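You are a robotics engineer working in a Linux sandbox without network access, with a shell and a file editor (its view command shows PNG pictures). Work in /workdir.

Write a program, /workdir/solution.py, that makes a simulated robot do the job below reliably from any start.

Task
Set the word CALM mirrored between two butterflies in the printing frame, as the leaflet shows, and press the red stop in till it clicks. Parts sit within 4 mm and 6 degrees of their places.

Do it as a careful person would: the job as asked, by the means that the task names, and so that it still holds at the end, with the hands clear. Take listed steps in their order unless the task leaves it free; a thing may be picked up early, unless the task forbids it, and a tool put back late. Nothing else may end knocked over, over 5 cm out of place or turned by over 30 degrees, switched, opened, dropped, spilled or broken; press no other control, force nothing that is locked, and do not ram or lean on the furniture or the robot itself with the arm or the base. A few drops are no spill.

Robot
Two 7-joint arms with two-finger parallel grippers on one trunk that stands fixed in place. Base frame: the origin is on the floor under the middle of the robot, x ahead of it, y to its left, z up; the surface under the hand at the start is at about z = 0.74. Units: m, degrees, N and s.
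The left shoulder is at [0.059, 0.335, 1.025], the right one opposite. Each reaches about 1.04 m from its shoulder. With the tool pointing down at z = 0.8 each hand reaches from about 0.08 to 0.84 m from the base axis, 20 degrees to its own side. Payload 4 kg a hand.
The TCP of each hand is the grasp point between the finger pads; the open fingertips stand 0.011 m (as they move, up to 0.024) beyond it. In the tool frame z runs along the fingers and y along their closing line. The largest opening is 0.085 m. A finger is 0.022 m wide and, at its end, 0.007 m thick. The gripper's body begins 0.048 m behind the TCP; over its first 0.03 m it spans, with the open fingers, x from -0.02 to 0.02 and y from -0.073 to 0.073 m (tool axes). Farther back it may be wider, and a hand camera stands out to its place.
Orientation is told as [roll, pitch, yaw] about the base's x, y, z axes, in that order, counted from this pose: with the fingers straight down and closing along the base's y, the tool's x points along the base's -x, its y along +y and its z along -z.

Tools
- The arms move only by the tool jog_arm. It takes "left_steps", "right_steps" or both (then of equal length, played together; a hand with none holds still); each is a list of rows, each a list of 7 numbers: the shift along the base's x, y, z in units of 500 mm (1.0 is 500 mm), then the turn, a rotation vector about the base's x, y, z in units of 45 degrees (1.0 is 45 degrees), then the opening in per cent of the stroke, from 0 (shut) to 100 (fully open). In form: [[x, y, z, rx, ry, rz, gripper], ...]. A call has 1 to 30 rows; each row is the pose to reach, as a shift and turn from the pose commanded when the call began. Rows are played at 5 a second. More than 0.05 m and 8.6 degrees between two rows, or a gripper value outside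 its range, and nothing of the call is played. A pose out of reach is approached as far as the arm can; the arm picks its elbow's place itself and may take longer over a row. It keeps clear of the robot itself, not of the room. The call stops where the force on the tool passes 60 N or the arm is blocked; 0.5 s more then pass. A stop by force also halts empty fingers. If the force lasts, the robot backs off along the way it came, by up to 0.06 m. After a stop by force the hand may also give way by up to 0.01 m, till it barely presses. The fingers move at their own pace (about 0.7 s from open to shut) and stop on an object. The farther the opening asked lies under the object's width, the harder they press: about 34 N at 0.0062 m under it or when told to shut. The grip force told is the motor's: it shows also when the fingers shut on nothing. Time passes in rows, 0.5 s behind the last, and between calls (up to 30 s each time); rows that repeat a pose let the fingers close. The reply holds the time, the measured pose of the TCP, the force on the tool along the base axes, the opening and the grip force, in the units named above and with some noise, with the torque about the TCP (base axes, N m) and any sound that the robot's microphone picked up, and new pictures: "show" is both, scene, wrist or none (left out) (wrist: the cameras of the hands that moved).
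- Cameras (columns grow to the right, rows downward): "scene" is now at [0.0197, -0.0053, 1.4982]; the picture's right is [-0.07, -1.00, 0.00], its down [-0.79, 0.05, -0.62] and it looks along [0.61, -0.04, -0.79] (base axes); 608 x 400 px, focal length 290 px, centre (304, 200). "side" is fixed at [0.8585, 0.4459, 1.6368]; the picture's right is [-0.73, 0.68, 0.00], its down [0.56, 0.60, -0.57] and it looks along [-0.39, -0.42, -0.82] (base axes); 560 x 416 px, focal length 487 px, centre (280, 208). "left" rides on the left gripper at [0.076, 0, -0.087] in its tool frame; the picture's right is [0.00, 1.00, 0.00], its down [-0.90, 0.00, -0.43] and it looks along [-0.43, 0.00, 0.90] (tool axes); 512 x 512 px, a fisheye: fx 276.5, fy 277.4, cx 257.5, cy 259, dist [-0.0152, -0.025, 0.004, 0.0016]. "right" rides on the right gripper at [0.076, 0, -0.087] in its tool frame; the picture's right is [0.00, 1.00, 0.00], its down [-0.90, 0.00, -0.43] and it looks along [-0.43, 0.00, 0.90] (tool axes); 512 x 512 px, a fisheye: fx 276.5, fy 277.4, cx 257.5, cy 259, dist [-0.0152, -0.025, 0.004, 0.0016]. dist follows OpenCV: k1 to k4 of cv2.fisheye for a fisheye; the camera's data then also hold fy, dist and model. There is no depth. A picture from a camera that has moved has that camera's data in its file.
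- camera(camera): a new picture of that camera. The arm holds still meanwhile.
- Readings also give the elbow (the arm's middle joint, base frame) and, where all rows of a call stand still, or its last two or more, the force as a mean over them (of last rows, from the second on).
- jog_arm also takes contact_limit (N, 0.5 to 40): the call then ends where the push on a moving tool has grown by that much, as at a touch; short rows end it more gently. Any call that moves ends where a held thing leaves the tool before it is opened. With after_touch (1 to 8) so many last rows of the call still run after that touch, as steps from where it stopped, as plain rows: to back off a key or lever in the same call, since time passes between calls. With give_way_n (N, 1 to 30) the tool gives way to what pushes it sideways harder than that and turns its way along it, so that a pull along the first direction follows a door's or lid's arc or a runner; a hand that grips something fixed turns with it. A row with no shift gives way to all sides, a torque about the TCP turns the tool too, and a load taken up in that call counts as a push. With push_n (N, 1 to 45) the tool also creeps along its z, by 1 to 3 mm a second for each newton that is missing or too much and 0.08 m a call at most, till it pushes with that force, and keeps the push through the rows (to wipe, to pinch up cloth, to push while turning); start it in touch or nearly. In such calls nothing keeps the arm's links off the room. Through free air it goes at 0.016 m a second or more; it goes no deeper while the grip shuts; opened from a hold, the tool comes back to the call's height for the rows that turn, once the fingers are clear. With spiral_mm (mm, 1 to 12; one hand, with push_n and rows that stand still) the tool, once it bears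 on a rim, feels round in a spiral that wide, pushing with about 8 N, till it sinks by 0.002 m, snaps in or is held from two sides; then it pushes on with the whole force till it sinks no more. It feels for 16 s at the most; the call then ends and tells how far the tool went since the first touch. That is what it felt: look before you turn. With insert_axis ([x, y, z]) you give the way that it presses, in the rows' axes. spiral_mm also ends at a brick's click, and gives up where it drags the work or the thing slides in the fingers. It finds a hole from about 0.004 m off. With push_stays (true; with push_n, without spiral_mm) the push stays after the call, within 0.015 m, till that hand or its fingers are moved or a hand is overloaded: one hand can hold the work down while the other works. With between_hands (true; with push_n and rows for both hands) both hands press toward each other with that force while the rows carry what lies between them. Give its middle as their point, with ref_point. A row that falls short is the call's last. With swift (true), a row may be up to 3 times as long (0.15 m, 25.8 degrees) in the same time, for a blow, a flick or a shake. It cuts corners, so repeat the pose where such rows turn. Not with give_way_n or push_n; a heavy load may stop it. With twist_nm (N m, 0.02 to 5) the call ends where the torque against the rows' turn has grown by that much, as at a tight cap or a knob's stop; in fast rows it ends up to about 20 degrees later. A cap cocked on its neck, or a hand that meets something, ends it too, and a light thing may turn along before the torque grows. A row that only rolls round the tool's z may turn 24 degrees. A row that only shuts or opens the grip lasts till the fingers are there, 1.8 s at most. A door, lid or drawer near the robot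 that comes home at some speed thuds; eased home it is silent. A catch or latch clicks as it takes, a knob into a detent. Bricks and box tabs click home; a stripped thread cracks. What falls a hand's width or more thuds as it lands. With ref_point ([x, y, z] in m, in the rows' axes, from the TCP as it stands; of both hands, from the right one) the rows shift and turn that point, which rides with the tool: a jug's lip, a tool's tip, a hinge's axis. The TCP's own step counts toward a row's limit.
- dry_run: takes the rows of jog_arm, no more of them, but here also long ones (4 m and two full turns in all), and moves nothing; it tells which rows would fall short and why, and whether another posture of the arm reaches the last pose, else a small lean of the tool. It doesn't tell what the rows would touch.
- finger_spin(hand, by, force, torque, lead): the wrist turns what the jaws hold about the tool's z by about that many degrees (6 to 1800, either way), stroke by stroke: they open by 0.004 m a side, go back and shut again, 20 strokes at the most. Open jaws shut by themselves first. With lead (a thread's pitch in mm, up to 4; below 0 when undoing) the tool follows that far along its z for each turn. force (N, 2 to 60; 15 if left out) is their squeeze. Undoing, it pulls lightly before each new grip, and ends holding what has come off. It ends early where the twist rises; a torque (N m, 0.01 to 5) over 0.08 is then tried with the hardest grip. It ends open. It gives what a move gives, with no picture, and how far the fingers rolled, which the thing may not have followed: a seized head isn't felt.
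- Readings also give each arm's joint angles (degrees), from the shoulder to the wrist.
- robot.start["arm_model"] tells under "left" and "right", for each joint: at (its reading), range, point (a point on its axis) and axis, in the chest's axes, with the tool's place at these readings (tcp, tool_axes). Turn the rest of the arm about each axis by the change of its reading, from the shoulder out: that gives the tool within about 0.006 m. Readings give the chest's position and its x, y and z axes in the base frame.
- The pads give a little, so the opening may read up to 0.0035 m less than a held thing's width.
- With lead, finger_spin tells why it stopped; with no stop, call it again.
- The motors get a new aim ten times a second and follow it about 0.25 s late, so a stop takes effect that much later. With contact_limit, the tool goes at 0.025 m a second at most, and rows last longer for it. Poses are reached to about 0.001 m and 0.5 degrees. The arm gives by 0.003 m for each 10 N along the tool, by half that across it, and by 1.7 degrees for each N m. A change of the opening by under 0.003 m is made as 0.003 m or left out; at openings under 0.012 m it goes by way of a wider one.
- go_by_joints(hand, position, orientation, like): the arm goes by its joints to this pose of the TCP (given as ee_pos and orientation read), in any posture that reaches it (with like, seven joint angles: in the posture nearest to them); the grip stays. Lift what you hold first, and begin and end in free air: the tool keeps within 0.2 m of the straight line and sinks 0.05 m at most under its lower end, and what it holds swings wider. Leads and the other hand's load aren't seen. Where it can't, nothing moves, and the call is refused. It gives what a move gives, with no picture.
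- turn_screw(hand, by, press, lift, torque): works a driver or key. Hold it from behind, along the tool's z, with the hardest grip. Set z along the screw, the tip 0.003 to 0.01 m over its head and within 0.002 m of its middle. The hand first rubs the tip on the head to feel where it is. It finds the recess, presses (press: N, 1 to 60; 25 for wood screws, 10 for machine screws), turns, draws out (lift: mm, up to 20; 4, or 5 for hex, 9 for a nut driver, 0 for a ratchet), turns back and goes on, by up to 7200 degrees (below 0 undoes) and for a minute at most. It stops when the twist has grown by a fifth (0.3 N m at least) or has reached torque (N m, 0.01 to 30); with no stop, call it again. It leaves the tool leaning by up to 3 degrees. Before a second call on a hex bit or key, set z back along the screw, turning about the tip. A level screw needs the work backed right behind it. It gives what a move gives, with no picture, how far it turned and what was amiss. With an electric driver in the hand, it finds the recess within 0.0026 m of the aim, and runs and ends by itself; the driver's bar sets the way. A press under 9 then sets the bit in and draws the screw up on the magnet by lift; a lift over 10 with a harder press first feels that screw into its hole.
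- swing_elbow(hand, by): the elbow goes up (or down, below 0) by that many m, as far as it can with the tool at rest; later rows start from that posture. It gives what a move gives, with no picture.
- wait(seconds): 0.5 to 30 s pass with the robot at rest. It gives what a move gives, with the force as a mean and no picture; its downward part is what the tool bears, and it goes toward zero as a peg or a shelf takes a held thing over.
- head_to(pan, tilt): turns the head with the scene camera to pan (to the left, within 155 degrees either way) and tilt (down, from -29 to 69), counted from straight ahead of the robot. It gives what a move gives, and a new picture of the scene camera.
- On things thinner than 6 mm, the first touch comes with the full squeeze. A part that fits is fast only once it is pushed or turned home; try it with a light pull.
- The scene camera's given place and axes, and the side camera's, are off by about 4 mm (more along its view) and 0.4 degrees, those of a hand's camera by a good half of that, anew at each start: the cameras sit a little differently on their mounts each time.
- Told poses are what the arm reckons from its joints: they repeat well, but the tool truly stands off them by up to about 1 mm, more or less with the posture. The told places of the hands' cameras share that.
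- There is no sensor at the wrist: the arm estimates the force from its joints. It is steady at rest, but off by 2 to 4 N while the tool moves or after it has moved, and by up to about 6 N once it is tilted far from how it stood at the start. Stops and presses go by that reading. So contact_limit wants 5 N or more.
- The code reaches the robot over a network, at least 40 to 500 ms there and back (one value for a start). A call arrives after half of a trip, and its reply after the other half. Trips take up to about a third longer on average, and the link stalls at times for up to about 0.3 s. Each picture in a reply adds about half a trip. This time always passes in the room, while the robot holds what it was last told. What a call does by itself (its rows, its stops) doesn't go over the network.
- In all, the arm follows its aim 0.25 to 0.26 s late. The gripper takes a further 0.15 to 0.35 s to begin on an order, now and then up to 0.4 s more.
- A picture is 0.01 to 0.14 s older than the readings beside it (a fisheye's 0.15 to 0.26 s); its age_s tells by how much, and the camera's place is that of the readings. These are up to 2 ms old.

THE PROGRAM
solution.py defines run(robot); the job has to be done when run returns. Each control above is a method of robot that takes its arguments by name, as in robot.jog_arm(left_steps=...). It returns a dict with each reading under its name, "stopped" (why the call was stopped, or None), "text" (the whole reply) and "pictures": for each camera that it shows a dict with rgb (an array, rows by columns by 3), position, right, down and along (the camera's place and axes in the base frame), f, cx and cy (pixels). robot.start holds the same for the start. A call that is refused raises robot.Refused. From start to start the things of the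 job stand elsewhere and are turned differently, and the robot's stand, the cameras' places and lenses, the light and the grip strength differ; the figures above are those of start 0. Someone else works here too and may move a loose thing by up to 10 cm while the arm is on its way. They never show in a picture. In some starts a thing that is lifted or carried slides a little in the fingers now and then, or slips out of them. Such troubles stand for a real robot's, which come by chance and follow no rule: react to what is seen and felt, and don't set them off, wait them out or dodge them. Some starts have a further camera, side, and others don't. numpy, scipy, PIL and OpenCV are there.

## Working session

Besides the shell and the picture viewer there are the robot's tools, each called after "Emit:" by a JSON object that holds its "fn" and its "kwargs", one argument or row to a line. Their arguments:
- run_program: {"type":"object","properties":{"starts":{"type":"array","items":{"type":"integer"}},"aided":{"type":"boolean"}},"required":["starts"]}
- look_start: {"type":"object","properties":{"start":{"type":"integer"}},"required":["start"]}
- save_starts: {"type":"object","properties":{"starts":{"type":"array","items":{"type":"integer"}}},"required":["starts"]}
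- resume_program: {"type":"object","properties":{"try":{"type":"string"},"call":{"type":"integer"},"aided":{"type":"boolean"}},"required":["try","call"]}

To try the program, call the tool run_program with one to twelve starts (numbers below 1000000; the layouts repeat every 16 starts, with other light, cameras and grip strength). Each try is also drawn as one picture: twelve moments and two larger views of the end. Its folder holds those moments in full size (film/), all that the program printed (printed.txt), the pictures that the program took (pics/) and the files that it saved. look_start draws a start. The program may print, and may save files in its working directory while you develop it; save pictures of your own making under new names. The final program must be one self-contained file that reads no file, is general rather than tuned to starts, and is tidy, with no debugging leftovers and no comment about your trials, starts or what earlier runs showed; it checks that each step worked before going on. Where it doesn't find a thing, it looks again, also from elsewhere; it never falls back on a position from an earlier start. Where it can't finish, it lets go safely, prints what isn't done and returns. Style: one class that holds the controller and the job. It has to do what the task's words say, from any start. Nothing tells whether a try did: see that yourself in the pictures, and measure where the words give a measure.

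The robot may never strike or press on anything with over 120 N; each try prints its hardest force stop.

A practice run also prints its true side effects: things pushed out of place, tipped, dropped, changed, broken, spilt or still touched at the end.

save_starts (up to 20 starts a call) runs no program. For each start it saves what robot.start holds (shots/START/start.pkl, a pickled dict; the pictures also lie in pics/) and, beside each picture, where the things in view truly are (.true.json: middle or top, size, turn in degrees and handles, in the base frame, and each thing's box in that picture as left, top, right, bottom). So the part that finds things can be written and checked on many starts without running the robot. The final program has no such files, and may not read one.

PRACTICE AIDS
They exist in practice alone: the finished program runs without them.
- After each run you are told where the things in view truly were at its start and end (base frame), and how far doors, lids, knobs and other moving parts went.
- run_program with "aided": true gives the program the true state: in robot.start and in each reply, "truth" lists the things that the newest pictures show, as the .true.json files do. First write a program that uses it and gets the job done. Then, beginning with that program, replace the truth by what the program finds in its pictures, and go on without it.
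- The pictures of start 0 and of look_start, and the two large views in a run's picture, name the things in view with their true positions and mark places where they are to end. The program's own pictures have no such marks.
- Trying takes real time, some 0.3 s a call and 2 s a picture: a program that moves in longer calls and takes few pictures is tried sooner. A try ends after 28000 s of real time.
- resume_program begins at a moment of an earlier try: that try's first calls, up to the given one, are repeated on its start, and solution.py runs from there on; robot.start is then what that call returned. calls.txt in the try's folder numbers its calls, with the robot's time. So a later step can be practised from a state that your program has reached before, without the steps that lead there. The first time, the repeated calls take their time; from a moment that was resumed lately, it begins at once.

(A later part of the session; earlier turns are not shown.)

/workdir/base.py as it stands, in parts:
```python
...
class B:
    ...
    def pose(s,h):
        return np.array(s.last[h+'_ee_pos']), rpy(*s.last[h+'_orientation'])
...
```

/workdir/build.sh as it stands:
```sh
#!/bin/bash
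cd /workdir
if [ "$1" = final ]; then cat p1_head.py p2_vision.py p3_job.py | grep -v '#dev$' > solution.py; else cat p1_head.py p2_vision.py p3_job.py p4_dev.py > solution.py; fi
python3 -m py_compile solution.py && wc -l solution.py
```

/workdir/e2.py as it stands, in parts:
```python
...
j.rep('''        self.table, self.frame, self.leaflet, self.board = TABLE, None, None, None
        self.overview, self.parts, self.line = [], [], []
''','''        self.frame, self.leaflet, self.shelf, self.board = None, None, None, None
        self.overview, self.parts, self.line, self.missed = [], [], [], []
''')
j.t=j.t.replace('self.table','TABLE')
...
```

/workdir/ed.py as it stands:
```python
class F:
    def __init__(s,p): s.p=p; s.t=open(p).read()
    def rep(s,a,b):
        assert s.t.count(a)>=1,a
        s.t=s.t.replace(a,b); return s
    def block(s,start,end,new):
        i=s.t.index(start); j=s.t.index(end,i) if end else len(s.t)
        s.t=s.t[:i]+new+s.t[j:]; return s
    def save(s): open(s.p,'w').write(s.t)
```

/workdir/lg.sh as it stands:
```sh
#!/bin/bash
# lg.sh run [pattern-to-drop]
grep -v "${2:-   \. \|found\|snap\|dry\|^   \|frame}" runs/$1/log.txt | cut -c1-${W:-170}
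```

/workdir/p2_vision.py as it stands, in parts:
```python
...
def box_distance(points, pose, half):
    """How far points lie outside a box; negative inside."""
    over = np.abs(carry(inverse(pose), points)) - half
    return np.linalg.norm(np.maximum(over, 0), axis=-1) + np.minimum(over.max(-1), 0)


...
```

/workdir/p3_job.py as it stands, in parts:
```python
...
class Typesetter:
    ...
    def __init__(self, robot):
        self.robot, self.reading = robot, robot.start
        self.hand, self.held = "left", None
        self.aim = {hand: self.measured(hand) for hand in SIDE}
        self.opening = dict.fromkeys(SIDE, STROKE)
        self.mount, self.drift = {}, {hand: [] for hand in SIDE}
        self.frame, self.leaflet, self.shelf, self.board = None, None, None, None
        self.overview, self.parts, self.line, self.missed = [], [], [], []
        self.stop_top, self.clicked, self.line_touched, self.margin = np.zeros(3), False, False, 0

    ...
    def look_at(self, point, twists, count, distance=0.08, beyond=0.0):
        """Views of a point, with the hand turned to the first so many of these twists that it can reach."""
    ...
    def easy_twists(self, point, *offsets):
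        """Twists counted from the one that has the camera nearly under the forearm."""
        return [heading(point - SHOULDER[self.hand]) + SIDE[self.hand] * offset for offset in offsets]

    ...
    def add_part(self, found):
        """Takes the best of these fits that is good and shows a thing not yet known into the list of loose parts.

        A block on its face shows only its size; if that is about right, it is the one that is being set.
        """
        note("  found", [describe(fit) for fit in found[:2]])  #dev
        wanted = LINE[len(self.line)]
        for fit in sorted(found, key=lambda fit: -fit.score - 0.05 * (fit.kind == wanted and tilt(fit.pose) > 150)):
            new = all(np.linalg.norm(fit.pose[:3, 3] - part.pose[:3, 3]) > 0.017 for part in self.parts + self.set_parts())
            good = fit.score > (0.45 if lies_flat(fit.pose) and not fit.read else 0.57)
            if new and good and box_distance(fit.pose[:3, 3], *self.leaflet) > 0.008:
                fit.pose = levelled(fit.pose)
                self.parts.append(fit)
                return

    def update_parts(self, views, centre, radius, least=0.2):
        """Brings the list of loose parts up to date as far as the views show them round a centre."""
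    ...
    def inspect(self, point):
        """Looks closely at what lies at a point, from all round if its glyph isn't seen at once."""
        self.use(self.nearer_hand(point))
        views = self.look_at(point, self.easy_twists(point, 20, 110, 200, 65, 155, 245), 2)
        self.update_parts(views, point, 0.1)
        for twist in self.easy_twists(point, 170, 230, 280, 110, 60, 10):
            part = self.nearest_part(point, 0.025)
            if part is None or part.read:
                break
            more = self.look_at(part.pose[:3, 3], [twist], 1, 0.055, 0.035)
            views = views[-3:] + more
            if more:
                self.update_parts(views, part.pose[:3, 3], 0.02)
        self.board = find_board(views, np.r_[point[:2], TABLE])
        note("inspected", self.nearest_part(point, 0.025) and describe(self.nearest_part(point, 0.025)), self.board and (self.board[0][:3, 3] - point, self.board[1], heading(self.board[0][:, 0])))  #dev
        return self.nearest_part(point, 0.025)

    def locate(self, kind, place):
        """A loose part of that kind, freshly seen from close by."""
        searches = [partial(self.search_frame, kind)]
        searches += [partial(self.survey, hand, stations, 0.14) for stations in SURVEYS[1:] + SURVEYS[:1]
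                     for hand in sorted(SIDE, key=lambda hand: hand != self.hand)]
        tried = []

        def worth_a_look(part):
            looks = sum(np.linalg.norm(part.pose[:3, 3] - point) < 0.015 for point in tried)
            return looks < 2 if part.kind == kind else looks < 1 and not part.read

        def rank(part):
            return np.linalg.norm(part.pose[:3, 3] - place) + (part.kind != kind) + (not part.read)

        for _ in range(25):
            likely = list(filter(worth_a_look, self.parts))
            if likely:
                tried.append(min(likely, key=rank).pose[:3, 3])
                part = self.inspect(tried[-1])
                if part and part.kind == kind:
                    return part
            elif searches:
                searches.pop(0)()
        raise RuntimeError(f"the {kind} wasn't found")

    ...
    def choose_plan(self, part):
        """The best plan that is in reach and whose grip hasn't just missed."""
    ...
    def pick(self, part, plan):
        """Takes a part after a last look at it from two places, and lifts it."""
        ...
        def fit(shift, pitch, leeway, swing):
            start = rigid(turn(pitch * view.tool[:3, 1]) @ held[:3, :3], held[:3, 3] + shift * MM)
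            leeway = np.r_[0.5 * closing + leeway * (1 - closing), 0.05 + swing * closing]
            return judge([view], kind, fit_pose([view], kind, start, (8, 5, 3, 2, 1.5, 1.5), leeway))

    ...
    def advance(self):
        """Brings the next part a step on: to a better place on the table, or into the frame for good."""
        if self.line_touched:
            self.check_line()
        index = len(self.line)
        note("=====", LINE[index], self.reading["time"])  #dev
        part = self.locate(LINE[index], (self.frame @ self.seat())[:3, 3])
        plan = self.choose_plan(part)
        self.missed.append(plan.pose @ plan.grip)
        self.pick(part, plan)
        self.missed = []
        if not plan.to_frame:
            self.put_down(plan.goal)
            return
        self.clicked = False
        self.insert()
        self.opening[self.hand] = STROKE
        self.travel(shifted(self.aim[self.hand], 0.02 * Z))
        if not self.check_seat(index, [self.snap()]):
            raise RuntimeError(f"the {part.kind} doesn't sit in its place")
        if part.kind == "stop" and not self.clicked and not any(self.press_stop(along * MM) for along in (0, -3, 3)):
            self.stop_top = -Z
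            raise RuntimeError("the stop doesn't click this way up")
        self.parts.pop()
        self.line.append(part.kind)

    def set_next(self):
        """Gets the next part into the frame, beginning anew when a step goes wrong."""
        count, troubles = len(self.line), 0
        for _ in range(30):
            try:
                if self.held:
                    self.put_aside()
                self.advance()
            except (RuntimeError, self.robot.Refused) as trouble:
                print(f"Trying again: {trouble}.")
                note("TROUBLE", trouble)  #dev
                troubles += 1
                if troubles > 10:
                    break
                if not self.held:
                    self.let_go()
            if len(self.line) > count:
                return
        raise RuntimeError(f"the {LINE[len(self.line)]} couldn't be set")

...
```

```bash
cd /workdir; W=220 ./lg.sh 030_start191 "snap\|^frame\|above\|entry\|lowered\|slid\|seated\|held" | head -120
```

```text
[1 3s]    . l 10  [ 380.1  360.1 1000. ] [0.  0.1 0.1] F [-0.2  0.1 -0.7] gap 85.2 q [-53  10 -54 109   9  65 175] E [0.1  0.39 1.44]  
[2 6s]    joints left [-68.  32. -92. 108.  32.  75. 147.] None
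[3 7s]    . l 5  [379.7 359.8 999.9] [ 0.3 -0.3 -0.1] F [ 0.   0.7 -0.1] gap 85.2 q [-68  31 -92 109  33  75 146] E [0.13 0.53 1.39]  
[4 8s]    joints left [-68.  32. -93. 109.  33.  76. 146.] None
[5 11s]    . r 10  [ 380.1 -360.  1000.5] [ 0.  -0.1  0.1] F [ 0.7  0.7 -0.6] gap 85.2 q [-53  10 -54 109   9  65 176] E [ 0.09 -0.39  1.44]  
[6 14s]    joints right [-68.  31. -92. 109.  32.  75. 146.] None
[7 15s] scene [ 0.7  -0.    0.76] -12.000 0.929 [0.86 0.08 0.74] -88.000 0.947
[7 15s] shelf 0.576
[8 19s]    . r 13  [559.5 -84.5 930.1] [0.  0.  6.4] F [ 0.7 -0.7 -1.2] gap 85.2 q [ -1  52 -61  71  45  81 130] E [ 0.39 -0.34  1.29]  
[10 22s]    . r 9  [ 699.5 -224.7  930.4] [  0.    0.  -10.5] F [-0.1 -0.2  0.4] gap 85.2 q [ -6  61 -56  43  46  91 142] E [ 0.42 -0.38  1.23]  
[12 24s]    . r 9  [ 679.5 -404.3  930.5] [  0.3   0.  -26.5] F [ 0.6  0.2 -0.3] gap 85.2 q [-26  58 -56  52  45  87 139] E [ 0.38 -0.49  1.25]  
[14 27s]    . r 9  [ 519.6 -324.7  930. ] [  0.1  -0.1 -59.2] F [ 1.1 -0.5  0.3] gap 85.2 q [-33  38 -55  93  34  67  91] E [ 0.27 -0.47  1.36]  
[15 27s] mount right [ 1.4   1.54 -8.59] 0.851
[15 27s] frame [706.86  -4.85 760.51] -11.968 0.917
[15 27s]   found ['P 0.79* [ 738.51 -339.5   757.4 ] yaw -101.1 tilt 1', 'L 0.59* [ 733.84 -339.4   755.39] yaw -16.2 tilt 11']
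[15 27s]   found ['stop 0.80* [ 575.73 -403.18  749.09] yaw -93.7 tilt 91', 'butterfly 0.00 [ 581.14 -402.76  748.18] yaw 73.3 tilt 168']
[15 27s]   found ['C 0.83* [ 775.46 -216.44  756.47] yaw -40.4 tilt 1', 'E 0.59 [ 775.27 -216.1   755.54] yaw -40.2 tilt 179']
[15 27s]   found ['butterfly 0.83* [ 573.58 -325.53  757.45] yaw -155.5 tilt 0', 'P 0.54 [ 576.99 -324.08  757.35] yaw 24.8 tilt 179']
[15 27s]   found ['A 0.53 [ 309.51 -524.05  751.88] yaw -14.8 tilt 10', 'L 0.50 [ 315.84 -514.91  752.86] yaw -131.8 tilt 21']
[15 27s]   found ['L 0.87* [ 624.03 -204.84  757.33] yaw -132.8 tilt 1', 'E 0.64 [ 624.24 -204.56  756.68] yaw 30.6 tilt 88']
[15 27s]   found ['P 0.34 [ 709.7  -405.75  767.2 ] yaw -13.4 tilt 89', 'C 0.26 [ 725.98 -411.52  756.73] yaw -10.1 tilt 89']
[16 49s]    . r 12  [ 380.  -360.4 1000.8] [0.1 0.  0.1] F [ 0.3  0.  -1.5] gap 85.2 q [-68  31 -92 109  32  75 147] E [ 0.13 -0.53  1.39]  
[17 50s]    joints right [-68.  31. -92. 109.  32.  75. 147.] None
[18 53s]    . l 13  [559.4  75.2 929.6] [ 0.2 -0.1 -6.8] F [ 0.7  0.  -0.6] gap 85.2 q [  0  53 -62  70  45  81 130] E [0.39 0.34 1.28]  
[20 56s]    . l 9  [699.8 215.6 929.9] [-0.1  0.   9.7] F [-0.7  0.2 -0.9] gap 85.2 q [ -5  62 -56  42  47  91 142] E [0.43 0.37 1.23]  
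[22 58s]    . l 9  [679.4 395.6 929.8] [ 0.   0.3 26.1] F [ 0.6 -0.8 -0.7] gap 85.2 q [-25  58 -56  51  45  88 138] E [0.38 0.49 1.25]  
[24 61s]    . l 9  [519.1 315.5 929.3] [ 0.1 -0.1 58.2] F [ 0.8  0.4 -1.2] gap 85.2 q [-32  39 -56  93  34  68  90] E [0.27 0.47 1.36]  
[25 61s] mount left [1.49 2.51 4.4 ] 0.916
[25 61s] frame [706.66  -6.19 760.92] -12.115 0.899
[25 61s]   found ['E 0.78* [718.86 289.99 756.92] yaw -113.3 tilt 0', 'L 0.65 [718.51 289.44 756.76] yaw -113.0 tilt 1']
[25 61s]   found ['butterfly 0.81* [652.37 239.16 756.86] yaw -36.9 tilt 1', 'P 0.52 [649.42 241.48 756.67] yaw 143.2 tilt 178']
[25 61s]   found ['M 0.83* [746.04 334.92 756.79] yaw 67.3 tilt 1', 'L 0.67 [747.42 339.14 758.08] yaw -116.7 tilt 97']
[25 61s]   found ['A 0.86* [748.16 214.79 757.28] yaw -96.6 tilt 1', 'P 0.64 [748.2  214.77 757.19] yaw -97.1 tilt 179']
[25 61s]   found ['butterfly 0.50 [636.04 583.49 760.71] yaw -108.7 tilt 91', 'M 0.48 [636.18 584.38 758.76] yaw -97.3 tilt 96']
[25 61s]   found ['butterfly 0.36 [680.59 559.25 758.27] yaw -179.9 tilt 24', 'C 0.35 [664.04 538.25 767.35] yaw -89.8 tilt 76']
[25 61s] parts 
   P 0.79* [ 738.51 -339.5   757.4 ] yaw -101.1 tilt 0 
   stop 0.80* [ 575.73 -403.18  749.09] yaw -93.7 tilt 90 
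   C 0.83* [ 775.46 -216.44  756.47] yaw -40.4 tilt 0 
   butterfly 0.83* [ 573.58 -325.53  757.45] yaw -155.5 tilt 0 
   C 0.45 [ 303.84 -522.53  755.95] yaw -123.1 tilt 90 
   L 0.87* [ 624.03 -204.84  757.33] yaw -132.8 tilt 0 
   E 0.78* [718.86 289.99 756.92] yaw -113.3 tilt 0 
   butterfly 0.81* [652.37 239.16 756.86] yaw -36.9 tilt 0 
   M 0.83* [746.04 334.92 756.79] yaw 67.3 tilt 0 
   A 0.86* [748.16 214.79 757.28] yaw -96.6 tilt 0 
   butterfly 0.50 [636.04 583.49 760.71] yaw -108.7 tilt 90
[25 61s] ===== butterfly 61.200
[26 78s]    . l 10  [651.9 240.  836.7] [ 0.   0.2 11.4] F [1.2 0.1 0.2] gap 85.2 q [-14  62 -56  67  50  75 131] E [0.42 0.43 1.23]  
[28 82s]    . l 16  [652.1 239.3 837. ] [  0.1   0.  101.4] F [ 1.  -1.4 -1.1] gap 85.2 q [ -9  56 -40  67  35  68  48] E [0.4  0.39 1.26]  
[29 82s]   found ['E 0.79* [719.62 290.64 755.59] yaw -112.9 tilt 0']
[29 82s]   found ['butterfly 0.84* [652.62 239.66 755.73] yaw -36.7 tilt 0']
[29 82s]   found ['A 0.86* [748.65 214.91 756.56] yaw -96.7 tilt 0']
[29 82s] inspected butterfly 0.84* [652.62 239.66 755.73] yaw -36.7 tilt 0 (array([ 0.  , -0.  , -0.02]), array([0.06, 0.06, 0.01]), np.float64(78.6900863647461))
[30 82s] dry left every row is in reach
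[30 82s] plan left True 0.036 0.048 grip [-0. -1. -0.] [ 0.  0. -1.] [ 0.    0.   25.52] [0.63 0.01 0.76] [-0. -0.  1.]
[31 86s]    . l 10  [622.4 200.2 841.1] [  0.1   0.1 143.2] F [ 1.4 -0.5 -0.8] gap 48.4 q [ -2  51 -30  73  25  62   7] E [0.38 0.35 1.29]  
[33 89s]    . l 6  [652.5 240.3 825.9] [  0.1   0.1 143.1] F [ 0.1 -2.1 -0.6] gap 48.4 q [ -6  55 -30  68  27  64  11] E [0.4  0.37 1.27]  
[34 89s] last look butterfly 0.86* [652.48 240.22 755.66] yaw -36.7 tilt 0 [-0.13  0.56 -0.07]
[35 91s]    . l 7 {'contact_limit': 7} [651.7 240.6 792.8] [  0.1   0.  143.1] F [2.4 0.  1.1] gap 48.4 q [ -5  57 -29  70  28  60  10] E [0.41 0.37 1.26]  
[36 92s]    . l 4 {'contact_limit': 7} [652.8 240.2 781.3] [  0.1   0.1 143.1] F [ 0.8 -0.7  0.6] gap 48.4 q [ -5  58 -29  70  28  59  10] E [0.41 0.37 1.25]  
[37 94s]    . l 2  [652.7 240.2 781.3] [  0.1   0.1 143.1] F [ 0.8 -0.8  0.6] gap 30.0 q [ -5  58 -29  70  28  59  10] E [0.41 0.37 1.25]  
[37 94s] gripped [-0.23  0.    0.12] 30.000
[38 96s]    . l 6  [652.7 240.2 821.7] [  0.1   0.1 143.1] F [ 0.4 -0.3 -0.9] gap 30.0 q [ -5  55 -29  68  27  63  11] E [0.4  0.37 1.27]  
[39 98s] TROUBLE the butterfly slipped out of the fingers
[40 100s]    . l 2  [661.4 103.1 841.3] [  0.1   0.  157.3] F [-0.4 -1.2  1. ] gap 12.0 q [ 11  59 -26  54  23  72 -10] E [0.41 0.27 1.25]  
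[41 101s]    . l 5  [661.4 103.1 877.2] [  0.1   0.  157.3] F [ 1.9 -0.2 -0.8] gap 12.0 q [ 11  57 -26  51  22  76  -9] E [0.41 0.27 1.26]  
[41 101s] ===== butterfly 101.100
[42 107s]    . l 20  [660.7 103.2 836.7] [-0.2  0.2  7. ] F [0.9 0.  0.4] gap 85.2 q [  3  66 -53  54  48  78 129] E [0.44 0.32 1.2 ]  
[43 108s]    . l 4  [661.  103.1 834.1] [-0.2  0.1 -0.5] F [ 1.   0.5 -1.5] gap 85.2 q [  2  66 -54  54  48  79 136] E [0.44 0.32 1.2 ]  
[45 112s]    . l 16  [661.5 103.2 834.3] [ 0.2  0.1 89.2] F [ 0.7 -0.8 -1.7] gap 85.2 q [  7  62 -38  54  34  74  53] E [0.43 0.29 1.23]  
[46 112s]   found ['butterfly 0.76 [679.32 109.87 754.04] yaw -80.5 tilt 91', 'E 0.60 [679.89 116.   753.74] yaw -80.3 tilt 98']
[46 112s]   found ['L 0.40 [715.92 165.14 743.3 ] yaw -143.4 tilt 98', 'E 0.30 [708.93 163.69 755.12] yaw 88.1 tilt 75']
[47 118s]    . l 12  [709.5  92.1 809. ] [  0.1   0.1 149.3] F [ 0.8 -0.9 -0.3] gap 85.2 q [ 13  69 -27  36  25  78   2] E [0.44 0.25 1.18]  
[48 118s]   found ['butterfly 0.78 [679.26 110.08 754.02] yaw -80.1 tilt 90', 'A 0.56 [680.41 107.86 755.57] yaw 171.3 tilt 95']
[49 124s]    . l 12  [709.8 127.  808.7] [   0.2    0.1 -150.7] F [ 0.  -0.8  1.4] gap 85.2 q [ 12  66 -18  42  17  74 -54] E [0.44 0.26 1.2 ]  
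[50 124s]   found ['butterfly 0.76 [679.11 110.19 754.21] yaw -80.1 tilt 90', 'A 0.52 [680.12 108.56 755.34] yaw -159.0 tilt 93']
[51 129s]    . l 11  [686.  144.5 809.1] [   0.1    0.1 -100.6] F [ 2.6 -1.1 -0.4] gap 85.2 q [  14   60   -8   53    7   68 -100] E [0.41 0.25 1.24]  
[52 129s]   found ['butterfly 0.58 [679.1  110.37 754.14] yaw -80.1 tilt 90', 'M 0.48 [679.35 108.96 754.22] yaw 100.1 tilt 90']
[53 136s]    . l 20  [679.9  85.5 823. ] [ -0.1   0.  112.4] F [-0.5  0.7  0.8] gap 85.2 q [ 10  65 -36  46  33  76  32] E [0.43 0.27 1.21]  
[54 138s]    . l 6  [678.9  75.4 809.3] [-0.1  0.1 89.3] F [ 0.5 -0.6 -0.9] gap 85.2 q [ 10  68 -41  46  38  76  52] E [0.44 0.27 1.19]  
[55 138s]   found ['butterfly 0.60 [679.09 110.46 754.22] yaw -80.0 tilt 90', 'M 0.48 [679.43 108.68 754.1 ] yaw 128.6 tilt 90']
[56 144s]    . l 11  [651.9  88.4 809.5] [-0.2  0.1 39.4] F [-0.7 -0.1  0.5] gap 85.2 q [  5  66 -48  57  45  74  96] E [0.44 0.31 1.2 ]  
[57 144s]   found ['butterfly 0.79* [679.19 110.46 754.49] yaw -80.3 tilt 90']
[57 144s] inspected butterfly 0.79* [679.19 110.46 754.49] yaw -80.3 tilt 90 None
[58 149s]    . l 15  [ 379.3  359.6 1000. ] [-0.1  0.   0. ] F [ 0.7 -1.1 -2. ] gap 85.2 q [-68  32 -93 109  34  76 145] E [0.13 0.54 1.38]  
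[59 150s]    joints left [-68.  32. -92. 109.  33.  75. 146.] None
[60 150s] dry right every row is in reach
[60 150s] plan right False 1.594 0.052 grip [-1. -0. -0.] [ 0.   -0.87 -0.5 ] [ 0.   18.03 15.03] [ 0.4  -0.01  0.75] [0. 0. 1.]
[61 155s]    . r 19  [626.4 152.  825.2] [  0.  -29.9   9.7] F [ 2.  -1.8  0.7] gap 52.4 q [ 30  64 -43  65  74  56 102] E [ 0.39 -0.15  1.22]  
[63 157s]    . r 6  [642.3 104.6 811.4] [  0.  -29.9   9.6] F [ 2.7 -1.1  2.4] gap 52.4 q [ 24  62 -43  72  77  52 100] E [ 0.4  -0.19  1.22]  
[64 157s] last look butterfly 0.04 [681.07 111.38 753.83] yaw -79.6 tilt 90 [ 1.87  0.92 -0.66]
[64 157s] TROUBLE the butterfly isn't where it was
[65 159s]    . r 2  [642.4 104.6 811.5] [  0.  -29.9   9.7] F [ 2.6 -1.2  2.4] gap 64.4 q [ 24  62 -43  72  77  52 100] E [ 0.4  -0.19  1.22]  
[66 160s]    . r 5  [631.9 102.4 844.4] [  0.1 -29.9   9.7] F [ 3.4 -1.5 -0.4] gap 64.4 q [ 23  59 -44  73  74  54 101] E [ 0.39 -0.2   1.25]  
[66 160s] ===== butterfly 160.400
[67 165s]    . r 18  [ 379.7 -359.5 1000.4] [ 0.1 -0.2 -0.1] F [ 0.8  1.6 -1.1] gap 85.2 q [-69  29 -90 109  31  74 149] E [ 0.12 -0.52  1.4 ]  
[68 166s]    joints right [-68.  31. -92. 109.  32.  75. 147.] None
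[69 170s]    . l 15  [679.9 111.  834.3] [-0.1 -0.1  0.5] F [ 0.1  0.2 -0.7] gap 85.2 q [  3  68 -55  49  50  81 138] E [0.45 0.32 1.19]  
[71 174s]    . l 16  [679.5 110.8 834.6] [ 0.1 -0.1 90.5] F [ 0.5 -1.  -1.1] gap 85.2 q [  6  65 -42  49  38  78  53] E [0.44 0.3  1.21]  
[72 174s]   found ['L 0.21 [695.73 103.15 754.  ] yaw 120.2 tilt 20', 'A 0.19 [697.24 108.48 751.13] yaw 110.5 tilt 21']
[72 174s]   found ['M 0.68 [588.08 149.1  760.2 ] yaw 103.1 tilt 90', 'butterfly 0.66 [587.73 148.78 753.2 ] yaw 102.4 tilt 91']
[72 174s] inspected None None
[73 180s]    . l 16  [ 380.4  360.9 1000.1] [0.1 0.  0.1] F [ 1.7 -0.1 -0.7] gap 85.2 q [-67  36 -96 109  37  78 141] E [0.14 0.56 1.37]  
[74 182s]    joints left [-68.  32. -92. 109.  33.  75. 146.] None
[75 184s]    . r 11  [ 573.5 -325.6  836.5] [ -0.1   0.2 -19.3] F [ 1.3  0.2 -1.3] gap 85.2 q [-29  54 -56  88  48  65 123] E [ 0.35 -0.5   1.28]  
[77 189s]    . r 16  [ 573.4 -325.8  837.4] [  -0.3    0.1 -109.5] F [ 1.2 -0.1 -1.4] gap 85.2 q [-21  46 -37  88  31  56  46] E [ 0.34 -0.44  1.32]  
[78 189s]   found ['stop 0.84* [ 575.73 -403.97  746.92] yaw -78.0 tilt 91']
[78 189s]   found ['butterfly 0.84* [ 573.68 -325.14  757.1 ] yaw -155.7 tilt 0']
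[78 189s] inspected butterfly 0.84* [ 573.68 -325.14  757.1 ] yaw -155.7 tilt 0 (array([ 0.03, -0.01, -0.02]), array([0.06, 0.03, 0.01]), np.float64(75.37911224365236))
[79 189s] dry right every row is in reach
[79 189s] plan right True 0.166 0.048 grip [0. 1. 0.] [ 0.  0. -1.] [ 0.    0.   25.52] [0.63 0.01 0.76] [-0. -0.  1.]
[80 192s]    . r 10  [ 594.5 -370.6  842.1] [  -0.2    0.3 -155.5] F [-0.2 -0.2 -2. ] gap 48.4 q [-18  45 -24  84  20  56  14] E [ 0.34 -0.43  1.33]  
[82 195s]    . r 6  [ 573.4 -325.4  827.5] [  -0.2    0.3 -155.5] F [ 1.3 -0.4 -1. ] gap 48.4 q [-14  44 -24  89  20  51   8] E [ 0.34 -0.4   1.33]  
[83 195s] last look butterfly 0.83* [ 573.96 -325.27  756.66] yaw -155.8 tilt 0 [ 0.28 -0.13 -0.44]
[84 197s]    . r 7 {'contact_limit': 7} [ 574.1 -325.3  793.8] [  -0.2    0.2 -155.5] F [ 1.3 -0.2  0.9] gap 48.0 q [-13  47 -22  91  22  47   7] E [ 0.36 -0.4   1.32]  
[85 198s]    . r 4 {'contact_limit': 7} [ 574.3 -325.2  782.4] [  -0.2    0.2 -155.5] F [1.2 0.9 0.1] gap 48.4 q [-13  48 -22  91  22  45   6] E [ 0.36 -0.4   1.31]  
[86 200s]    . r 2  [ 574.2 -325.2  782.4] [  -0.2    0.2 -155.8] F [0.8 1.2 0.2] gap 30.0 q [-13  48 -22  91  22  45   6] E [ 0.36 -0.4   1.31]  
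[86 200s] gripped [-0.34  0.    0.22] 30.000
[87 202s]    . r 6  [ 574.2 -325.1  823.1] [  -0.2    0.3 -155.8] F [ 0.8  0.  -2.5] gap 30.0 q [-14  44 -24  90  21  51   7] E [ 0.34 -0.41  1.33]  
```

View /workdir/runs/030_start191/film.png

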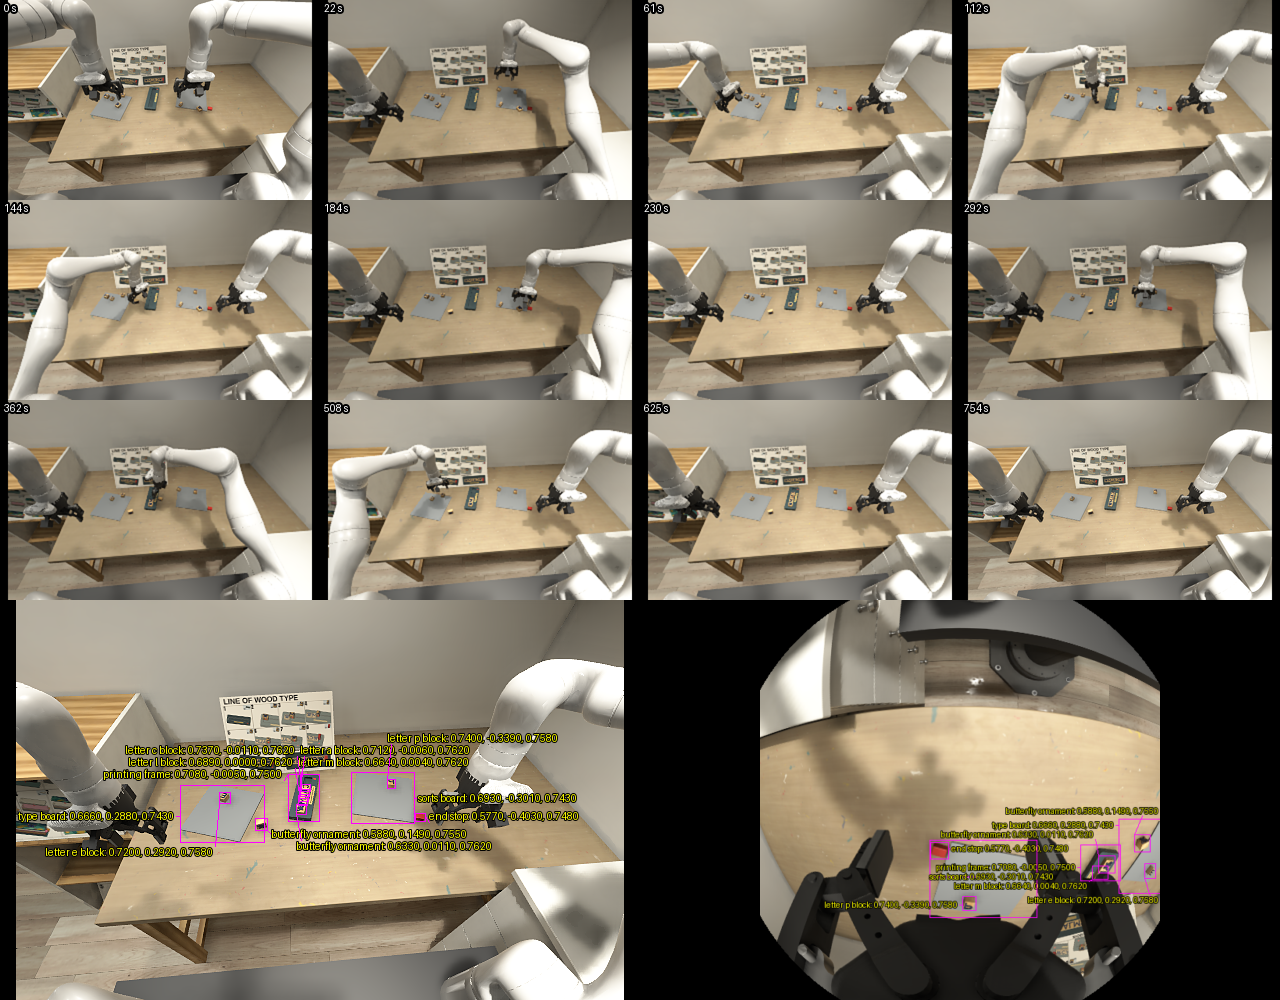

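```bash
cd /workdir; W=260 ./lg.sh 030_start191 "snap\|\] frame\|above\|entry\|lowered\|slid\|seated\|held\|   \. \|joints" | awk '/===== butterfly/{n++} n>=4' | head -60
```

```text
[297 607s] ===== butterfly 606.900
[299 612s] inspected butterfly 0.50 [636.04 583.49 760.71] yaw -108.7 tilt 90 None
[301 623s] TROUBLE no hand can take the butterfly
[303 625s] ===== butterfly 625.400
[303 625s] inspected butterfly 0.50 [636.04 583.49 760.71] yaw -108.7 tilt 90 None
[305 636s] TROUBLE no hand can take the butterfly
[307 639s] ===== butterfly 638.600
[307 639s] inspected butterfly 0.50 [636.04 583.49 760.71] yaw -108.7 tilt 90 None
[309 649s] TROUBLE no hand can take the butterfly
[311 652s] ===== butterfly 651.600
[311 652s] inspected butterfly 0.50 [636.04 583.49 760.71] yaw -108.7 tilt 90 None
[313 662s] TROUBLE no hand can take the butterfly
[315 665s] ===== butterfly 665.000
[315 665s] inspected butterfly 0.50 [636.04 583.49 760.71] yaw -108.7 tilt 90 None
[317 676s] TROUBLE no hand can take the butterfly
[319 678s] ===== butterfly 678.300
[319 678s] inspected butterfly 0.50 [636.04 583.49 760.71] yaw -108.7 tilt 90 None
[321 689s] TROUBLE no hand can take the butterfly
[323 692s] ===== butterfly 692.200
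[323 692s] inspected butterfly 0.50 [636.04 583.49 760.71] yaw -108.7 tilt 90 None
[325 702s] TROUBLE no hand can take the butterfly
[327 705s] ===== butterfly 704.900
[327 705s] inspected butterfly 0.50 [636.04 583.49 760.71] yaw -108.7 tilt 90 None
[329 714s] TROUBLE no hand can take the butterfly
[331 716s] ===== butterfly 716.500
[331 716s] inspected butterfly 0.50 [636.04 583.49 760.71] yaw -108.7 tilt 90 None
[333 725s] TROUBLE no hand can take the butterfly
[335 728s] ===== butterfly 728.200
[335 728s] inspected butterfly 0.50 [636.04 583.49 760.71] yaw -108.7 tilt 90 None
[337 738s] TROUBLE no hand can take the butterfly
[339 741s] ===== butterfly 741.200
[339 741s] inspected butterfly 0.50 [636.04 583.49 760.71] yaw -108.7 tilt 90 None
[341 752s] TROUBLE no hand can take the butterfly
[341 752s] GIVE UP Traceback (most recent call last):
  File "solution.py", line 1458, in run
    self.set_next()
    ~~~~~~~~~~~~~^^
  File "solution.py", line 1437, in set_next
    raise RuntimeError(f"the {LINE[len(self.line)]} couldn't be set")
RuntimeError: the butterfly couldn't be set
```

```bash
cd /workdir; cp p3_job.py p3_bak30.py; python3 - <<'E'
from ed import F
f=F('p3_job.py')
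f.rep("""            if new and good and box_distance(fit.pose[:3, 3], *self.leaflet) > 0.008:""",
"""            if new and good and min(box_distance(fit.pose[:3, 3], *box) for box in (self.leaflet, self.shelf)) > 0.008:""")
f.rep("""        views = self.look_at(point, self.easy_twists(point, 20, 110, 200, 65, 155, 245), 2)
        self.update_parts(views, point, 0.1)
""","""        views = self.look_at(point, self.easy_twists(point, 20, 110, 200, 65, 155, 245), 2)
        if not views:
            return None
        self.update_parts(views, point, 0.1)
""")
f.rep('''        """A loose part of that kind, freshly seen from close by."""''','''        """A loose part of that kind, freshly seen from close by; after three vain tries at a spot it is sought elsewhere."""''')
f.rep("""        tried = []

        def worth""","""        tried = []
        if len(self.vain) > 2:
            tried, self.vain = self.vain, []

        def worth""")
f.rep("""        plan = self.choose_plan(part)
        self.missed.append(plan.pose @ plan.grip)
        self.pick(part, plan)
        self.missed = []
""","""        self.vain.append(part.pose[:3, 3])
        plan = self.choose_plan(part)
        self.missed.append(plan.pose @ plan.grip)
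        self.pick(part, plan)
        self.vain, self.missed = [], []
""")
f.rep("""        self.overview, self.parts, self.line, self.missed = [], [], [], []
""","""        self.overview, self.parts, self.line = [], [], []
        # Since a part was last lifted: the spots and the grips that were tried.
        self.vain, self.missed = [], []
""")
f.rep("""        for _ in range(30):
            try:
                if self.held:""","""        for _ in range(36):
            try:
                if self.held:""")
f.rep("if troubles > 10:","if troubles > 14:")
f.save()
E
./build.sh; grep -n "" runs/030_start191/calls.txt | sed -n 1,3p; grep -n "def find_spots" -A32 p2_vision.py
```

```text
1519 solution.py
1:1 3.2 s jog_arm
2:2 5.7 s go_by_joints
3:3 7.4 s jog_arm
490:def find_spots(views, table, xs, ys, covers, least):
491-    """Places where something small stands out from all that lies around it, the plainest first."""
492-    cell = xs[1] - xs[0]
493-    ring = np.round(np.array(arc(0, 0, 0.032, 0.032, 0, 337.5, 16)) / cell).astype(int)
494-    mix = np.array([[0.33, 0.33, 0.33], [1.4, 0, -1.4], [1.4, -1.4, 0]], np.float32).T
495-    total, weight = np.zeros((2, len(xs), len(ys)))
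496-    for view in views:
497-        image, valid = flatten(view, xs, ys, table + 0.014)
498-        colour = cv2.GaussianBlur(np.log(image + 10), (0, 0), 0.7) @ mix
499-        contrast = np.sort([np.linalg.norm(colour - np.roll(colour, shift, (0, 1)), axis=-1) for shift in ring], 0)[2]
500-        points = grid(xs, ys, [table + 0.014])
501-        valid &= ~hidden(view, points, covers).reshape(valid.shape)
502-        share = ndimage.binary_erosion(valid, iterations=2) * unit(view.pose[:3, 3] - points)[:, 2].reshape(valid.shape) ** 4
503-        total += share * np.minimum(contrast, 0.35)
504-        weight += share
505-    merit = ndimage.gaussian_filter(total / (weight + 0.03), 0.0065 / cell)
506-    peaks = np.argwhere((merit == ndimage.maximum_filter(merit, int(0.032 / cell))) & (merit > least))
507-    return [np.array([xs[i], ys[j], table + 0.014]) for i, j in sorted(peaks, key=lambda peak: -merit[tuple(peak)])]
508-
509-
510-def ground_colours(views, centre, radius):
511-    """Points on a level disc, and for each view how much redder than the table they look (nan where it doesn't show them)."""
512-    disc = centre + radius / 15 * np.array([cell for cell in grid(range(-15, 16), range(-15, 16), [0]) if cell @ cell <= 225])
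513-    points, found = np.vstack([disc, centre + 0.02 * grid(range(-12, 13), range(-12, 13), [0])]), []
514-    for view in views:
515-        pixels = project(view, points)
516-        colour = np.log(sample(cv2.blur(view.image, (5, 5)), pixels[None])[0] + 8)
517-        warmth = np.where(in_sight(view, pixels), colour[:, 0] - colour[:, 2], np.nan)
518-        if np.isfinite(warmth[len(disc):]).any():
519-            found.append(warmth[:len(disc)] - np.nanpercentile(warmth[len(disc):], 75))
520-    return disc, np.reshape(found, (-1, len(disc)))
521-
522-
```

```bash
cd /workdir; python3 - <<'E'
from ed import F
f=F('p3_job.py')
f.rep("""        if not views:
            return None
        self.update_parts(views, point, 0.1)
""","""        self.update_parts(views, point, 0.1)
""").save()
E
./build.sh; sed -i 's/for box in (self.leaflet, self.shelf)) > 0.008:/for box in (self.leaflet,)) > 0.008:/' solution.py; grep -n "for box in (self.leaflet,)" solution.py
```

```text
1517 solution.py
957:            if new and good and min(box_distance(fit.pose[:3, 3], *box) for box in (self.leaflet,)) > 0.008:
```

Emit:
{"fn": "run_program", "kwargs": {
  "starts": [191],
  "aided": false
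}}

```text
start 191: the program ran to its end; ended at 1183 s after 587 calls; force stops 0; side effects: none; picture: runs/031_start191/film.png
truly, at the start (base frame, m): printing frame middle [0.708, -0.005, 0.75], turned -12.0 degrees; butterfly ornament middle [0.653, 0.241, 0.758], turned -37.0 degrees; letter m block middle [0.747, 0.337, 0.758], turned 67.0 degrees; letter l block middle [0.625, -0.205, 0.758], turned -133.0 degrees; letter a block middle [0.749, 0.216, 0.758], turned -97.0 degrees; letter c block middle [0.776, -0.217, 0.758], turned -40.0 degrees; butterfly ornament middle [0.574, -0.326, 0.758], turned -156.0 degrees; end stop middle [0.577, -0.403, 0.748], turned -19.0 degrees; type board middle [0.666, 0.288, 0.743], turned -108.0 degrees; sorts board middle [0.693, -0.301, 0.743], turned -105.0 degrees
truly, at the end (base frame, m): printing frame middle [0.326, -0.042, 0.749], turned 30.0 degrees; butterfly ornament middle [0.259, -0.081, 0.759], turned 30.0 degrees; letter m block middle [0.287, -0.064, 0.759], turned 30.0 degrees; letter l block middle [0.309, -0.051, 0.76], turned 30.0 degrees; letter a block middle [0.333, -0.038, 0.76], turned 30.0 degrees; letter c block middle [0.356, -0.023, 0.765], turned 30.0 degrees; butterfly ornament middle [0.52, -0.105, 0.752], turned 0.0 degrees; end stop middle [0.481, 0.097, 0.751], turned 60.0 degrees; type board middle [0.666, 0.288, 0.743], turned -108.0 degrees; sorts board middle [0.693, -0.301, 0.743], turned -105.0 degrees; letter e block middle [0.72, 0.292, 0.758], turned -113.0 degrees; letter p block middle [0.74, -0.339, 0.758], turned -101.0 degrees
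Trying again: the stop slipped out of the fingers.
Trying again: the stop slipped out of the fingers.
Trying again: the stop doesn't click this way up.
Trying again: the left hand didn't get where it was sent.
Trying again: something is in the way of the stop.
Trying again: no hand can take the butterfly.
Trying again: no hand can take the butterfly.
Trying again: no hand can take the butterfly.
Trying again: no hand can take the butterfly.
Trying again: the frame wasn't seen.
Trying again: the butterfly slipped out of the fingers.
Trying again: the frame wasn't seen.
Trying again: the frame wasn't seen.
Trying again: the frame wasn't seen.
Trying again: the frame wasn't seen.
Not done: the butterfly couldn't be set. Not known to be set: butterfly, M, L, A, C, butterfly, stop.
time [1183.2, 587] cpu 112
```

```bash
cd /workdir; grep -n "TROUBLE\|=====" runs/031_start191/log.txt | cut -c1-120
```

```text
55:[25 57s] ===== butterfly 57.100
102:[53 109s] ===== M 108.900
152:[83 160s] ===== L 160.200
198:[113 212s] ===== A 212.500
246:[144 271s] ===== C 271.400
278:[166 321s] ===== C 321.100
326:[197 381s] ===== butterfly 380.700
373:[226 428s] ===== stop 428.200
394:[241 462s] TROUBLE the stop slipped out of the fingers
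397:[243 465s] ===== stop 465.300
426:[263 508s] TROUBLE the stop slipped out of the fingers
429:[265 512s] ===== stop 511.900
467:[290 571s] ===== stop 570.900
550:[345 685s] TROUBLE the stop doesn't click this way up
553:[347 689s] ===== stop 688.600
581:[369 744s] TROUBLE the left hand didn't get where it was sent
588:[373 753s] TROUBLE something is in the way of the stop
632:[395 801s] ===== butterfly 801.000
636:[397 812s] TROUBLE no hand can take the butterfly
639:[399 815s] ===== butterfly 815.100
643:[401 822s] TROUBLE no hand can take the butterfly
646:[403 825s] ===== butterfly 825.300
650:[405 833s] TROUBLE no hand can take the butterfly
653:[407 835s] ===== butterfly 835.400
668:[413 863s] TROUBLE no hand can take the butterfly
671:[415 866s] ===== butterfly 865.700
707:[436 912s] ===== butterfly 912.100
732:[451 935s] TROUBLE the frame wasn't seen
743:[458 951s] ===== butterfly 951.000
763:[472 973s] TROUBLE the butterfly slipped out of the fingers
766:[474 977s] ===== butterfly 976.600
801:[497 1021s] ===== butterfly 1021.000
826:[512 1047s] TROUBLE the frame wasn't seen
837:[519 1062s] ===== butterfly 1062.400
862:[534 1086s] TROUBLE the frame wasn't seen
873:[541 1102s] ===== butterfly 1101.500
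898:[556 1124s] TROUBLE the frame wasn't seen
909:[563 1140s] ===== butterfly 1140.000
934:[578 1163s] TROUBLE the frame wasn't seen
```

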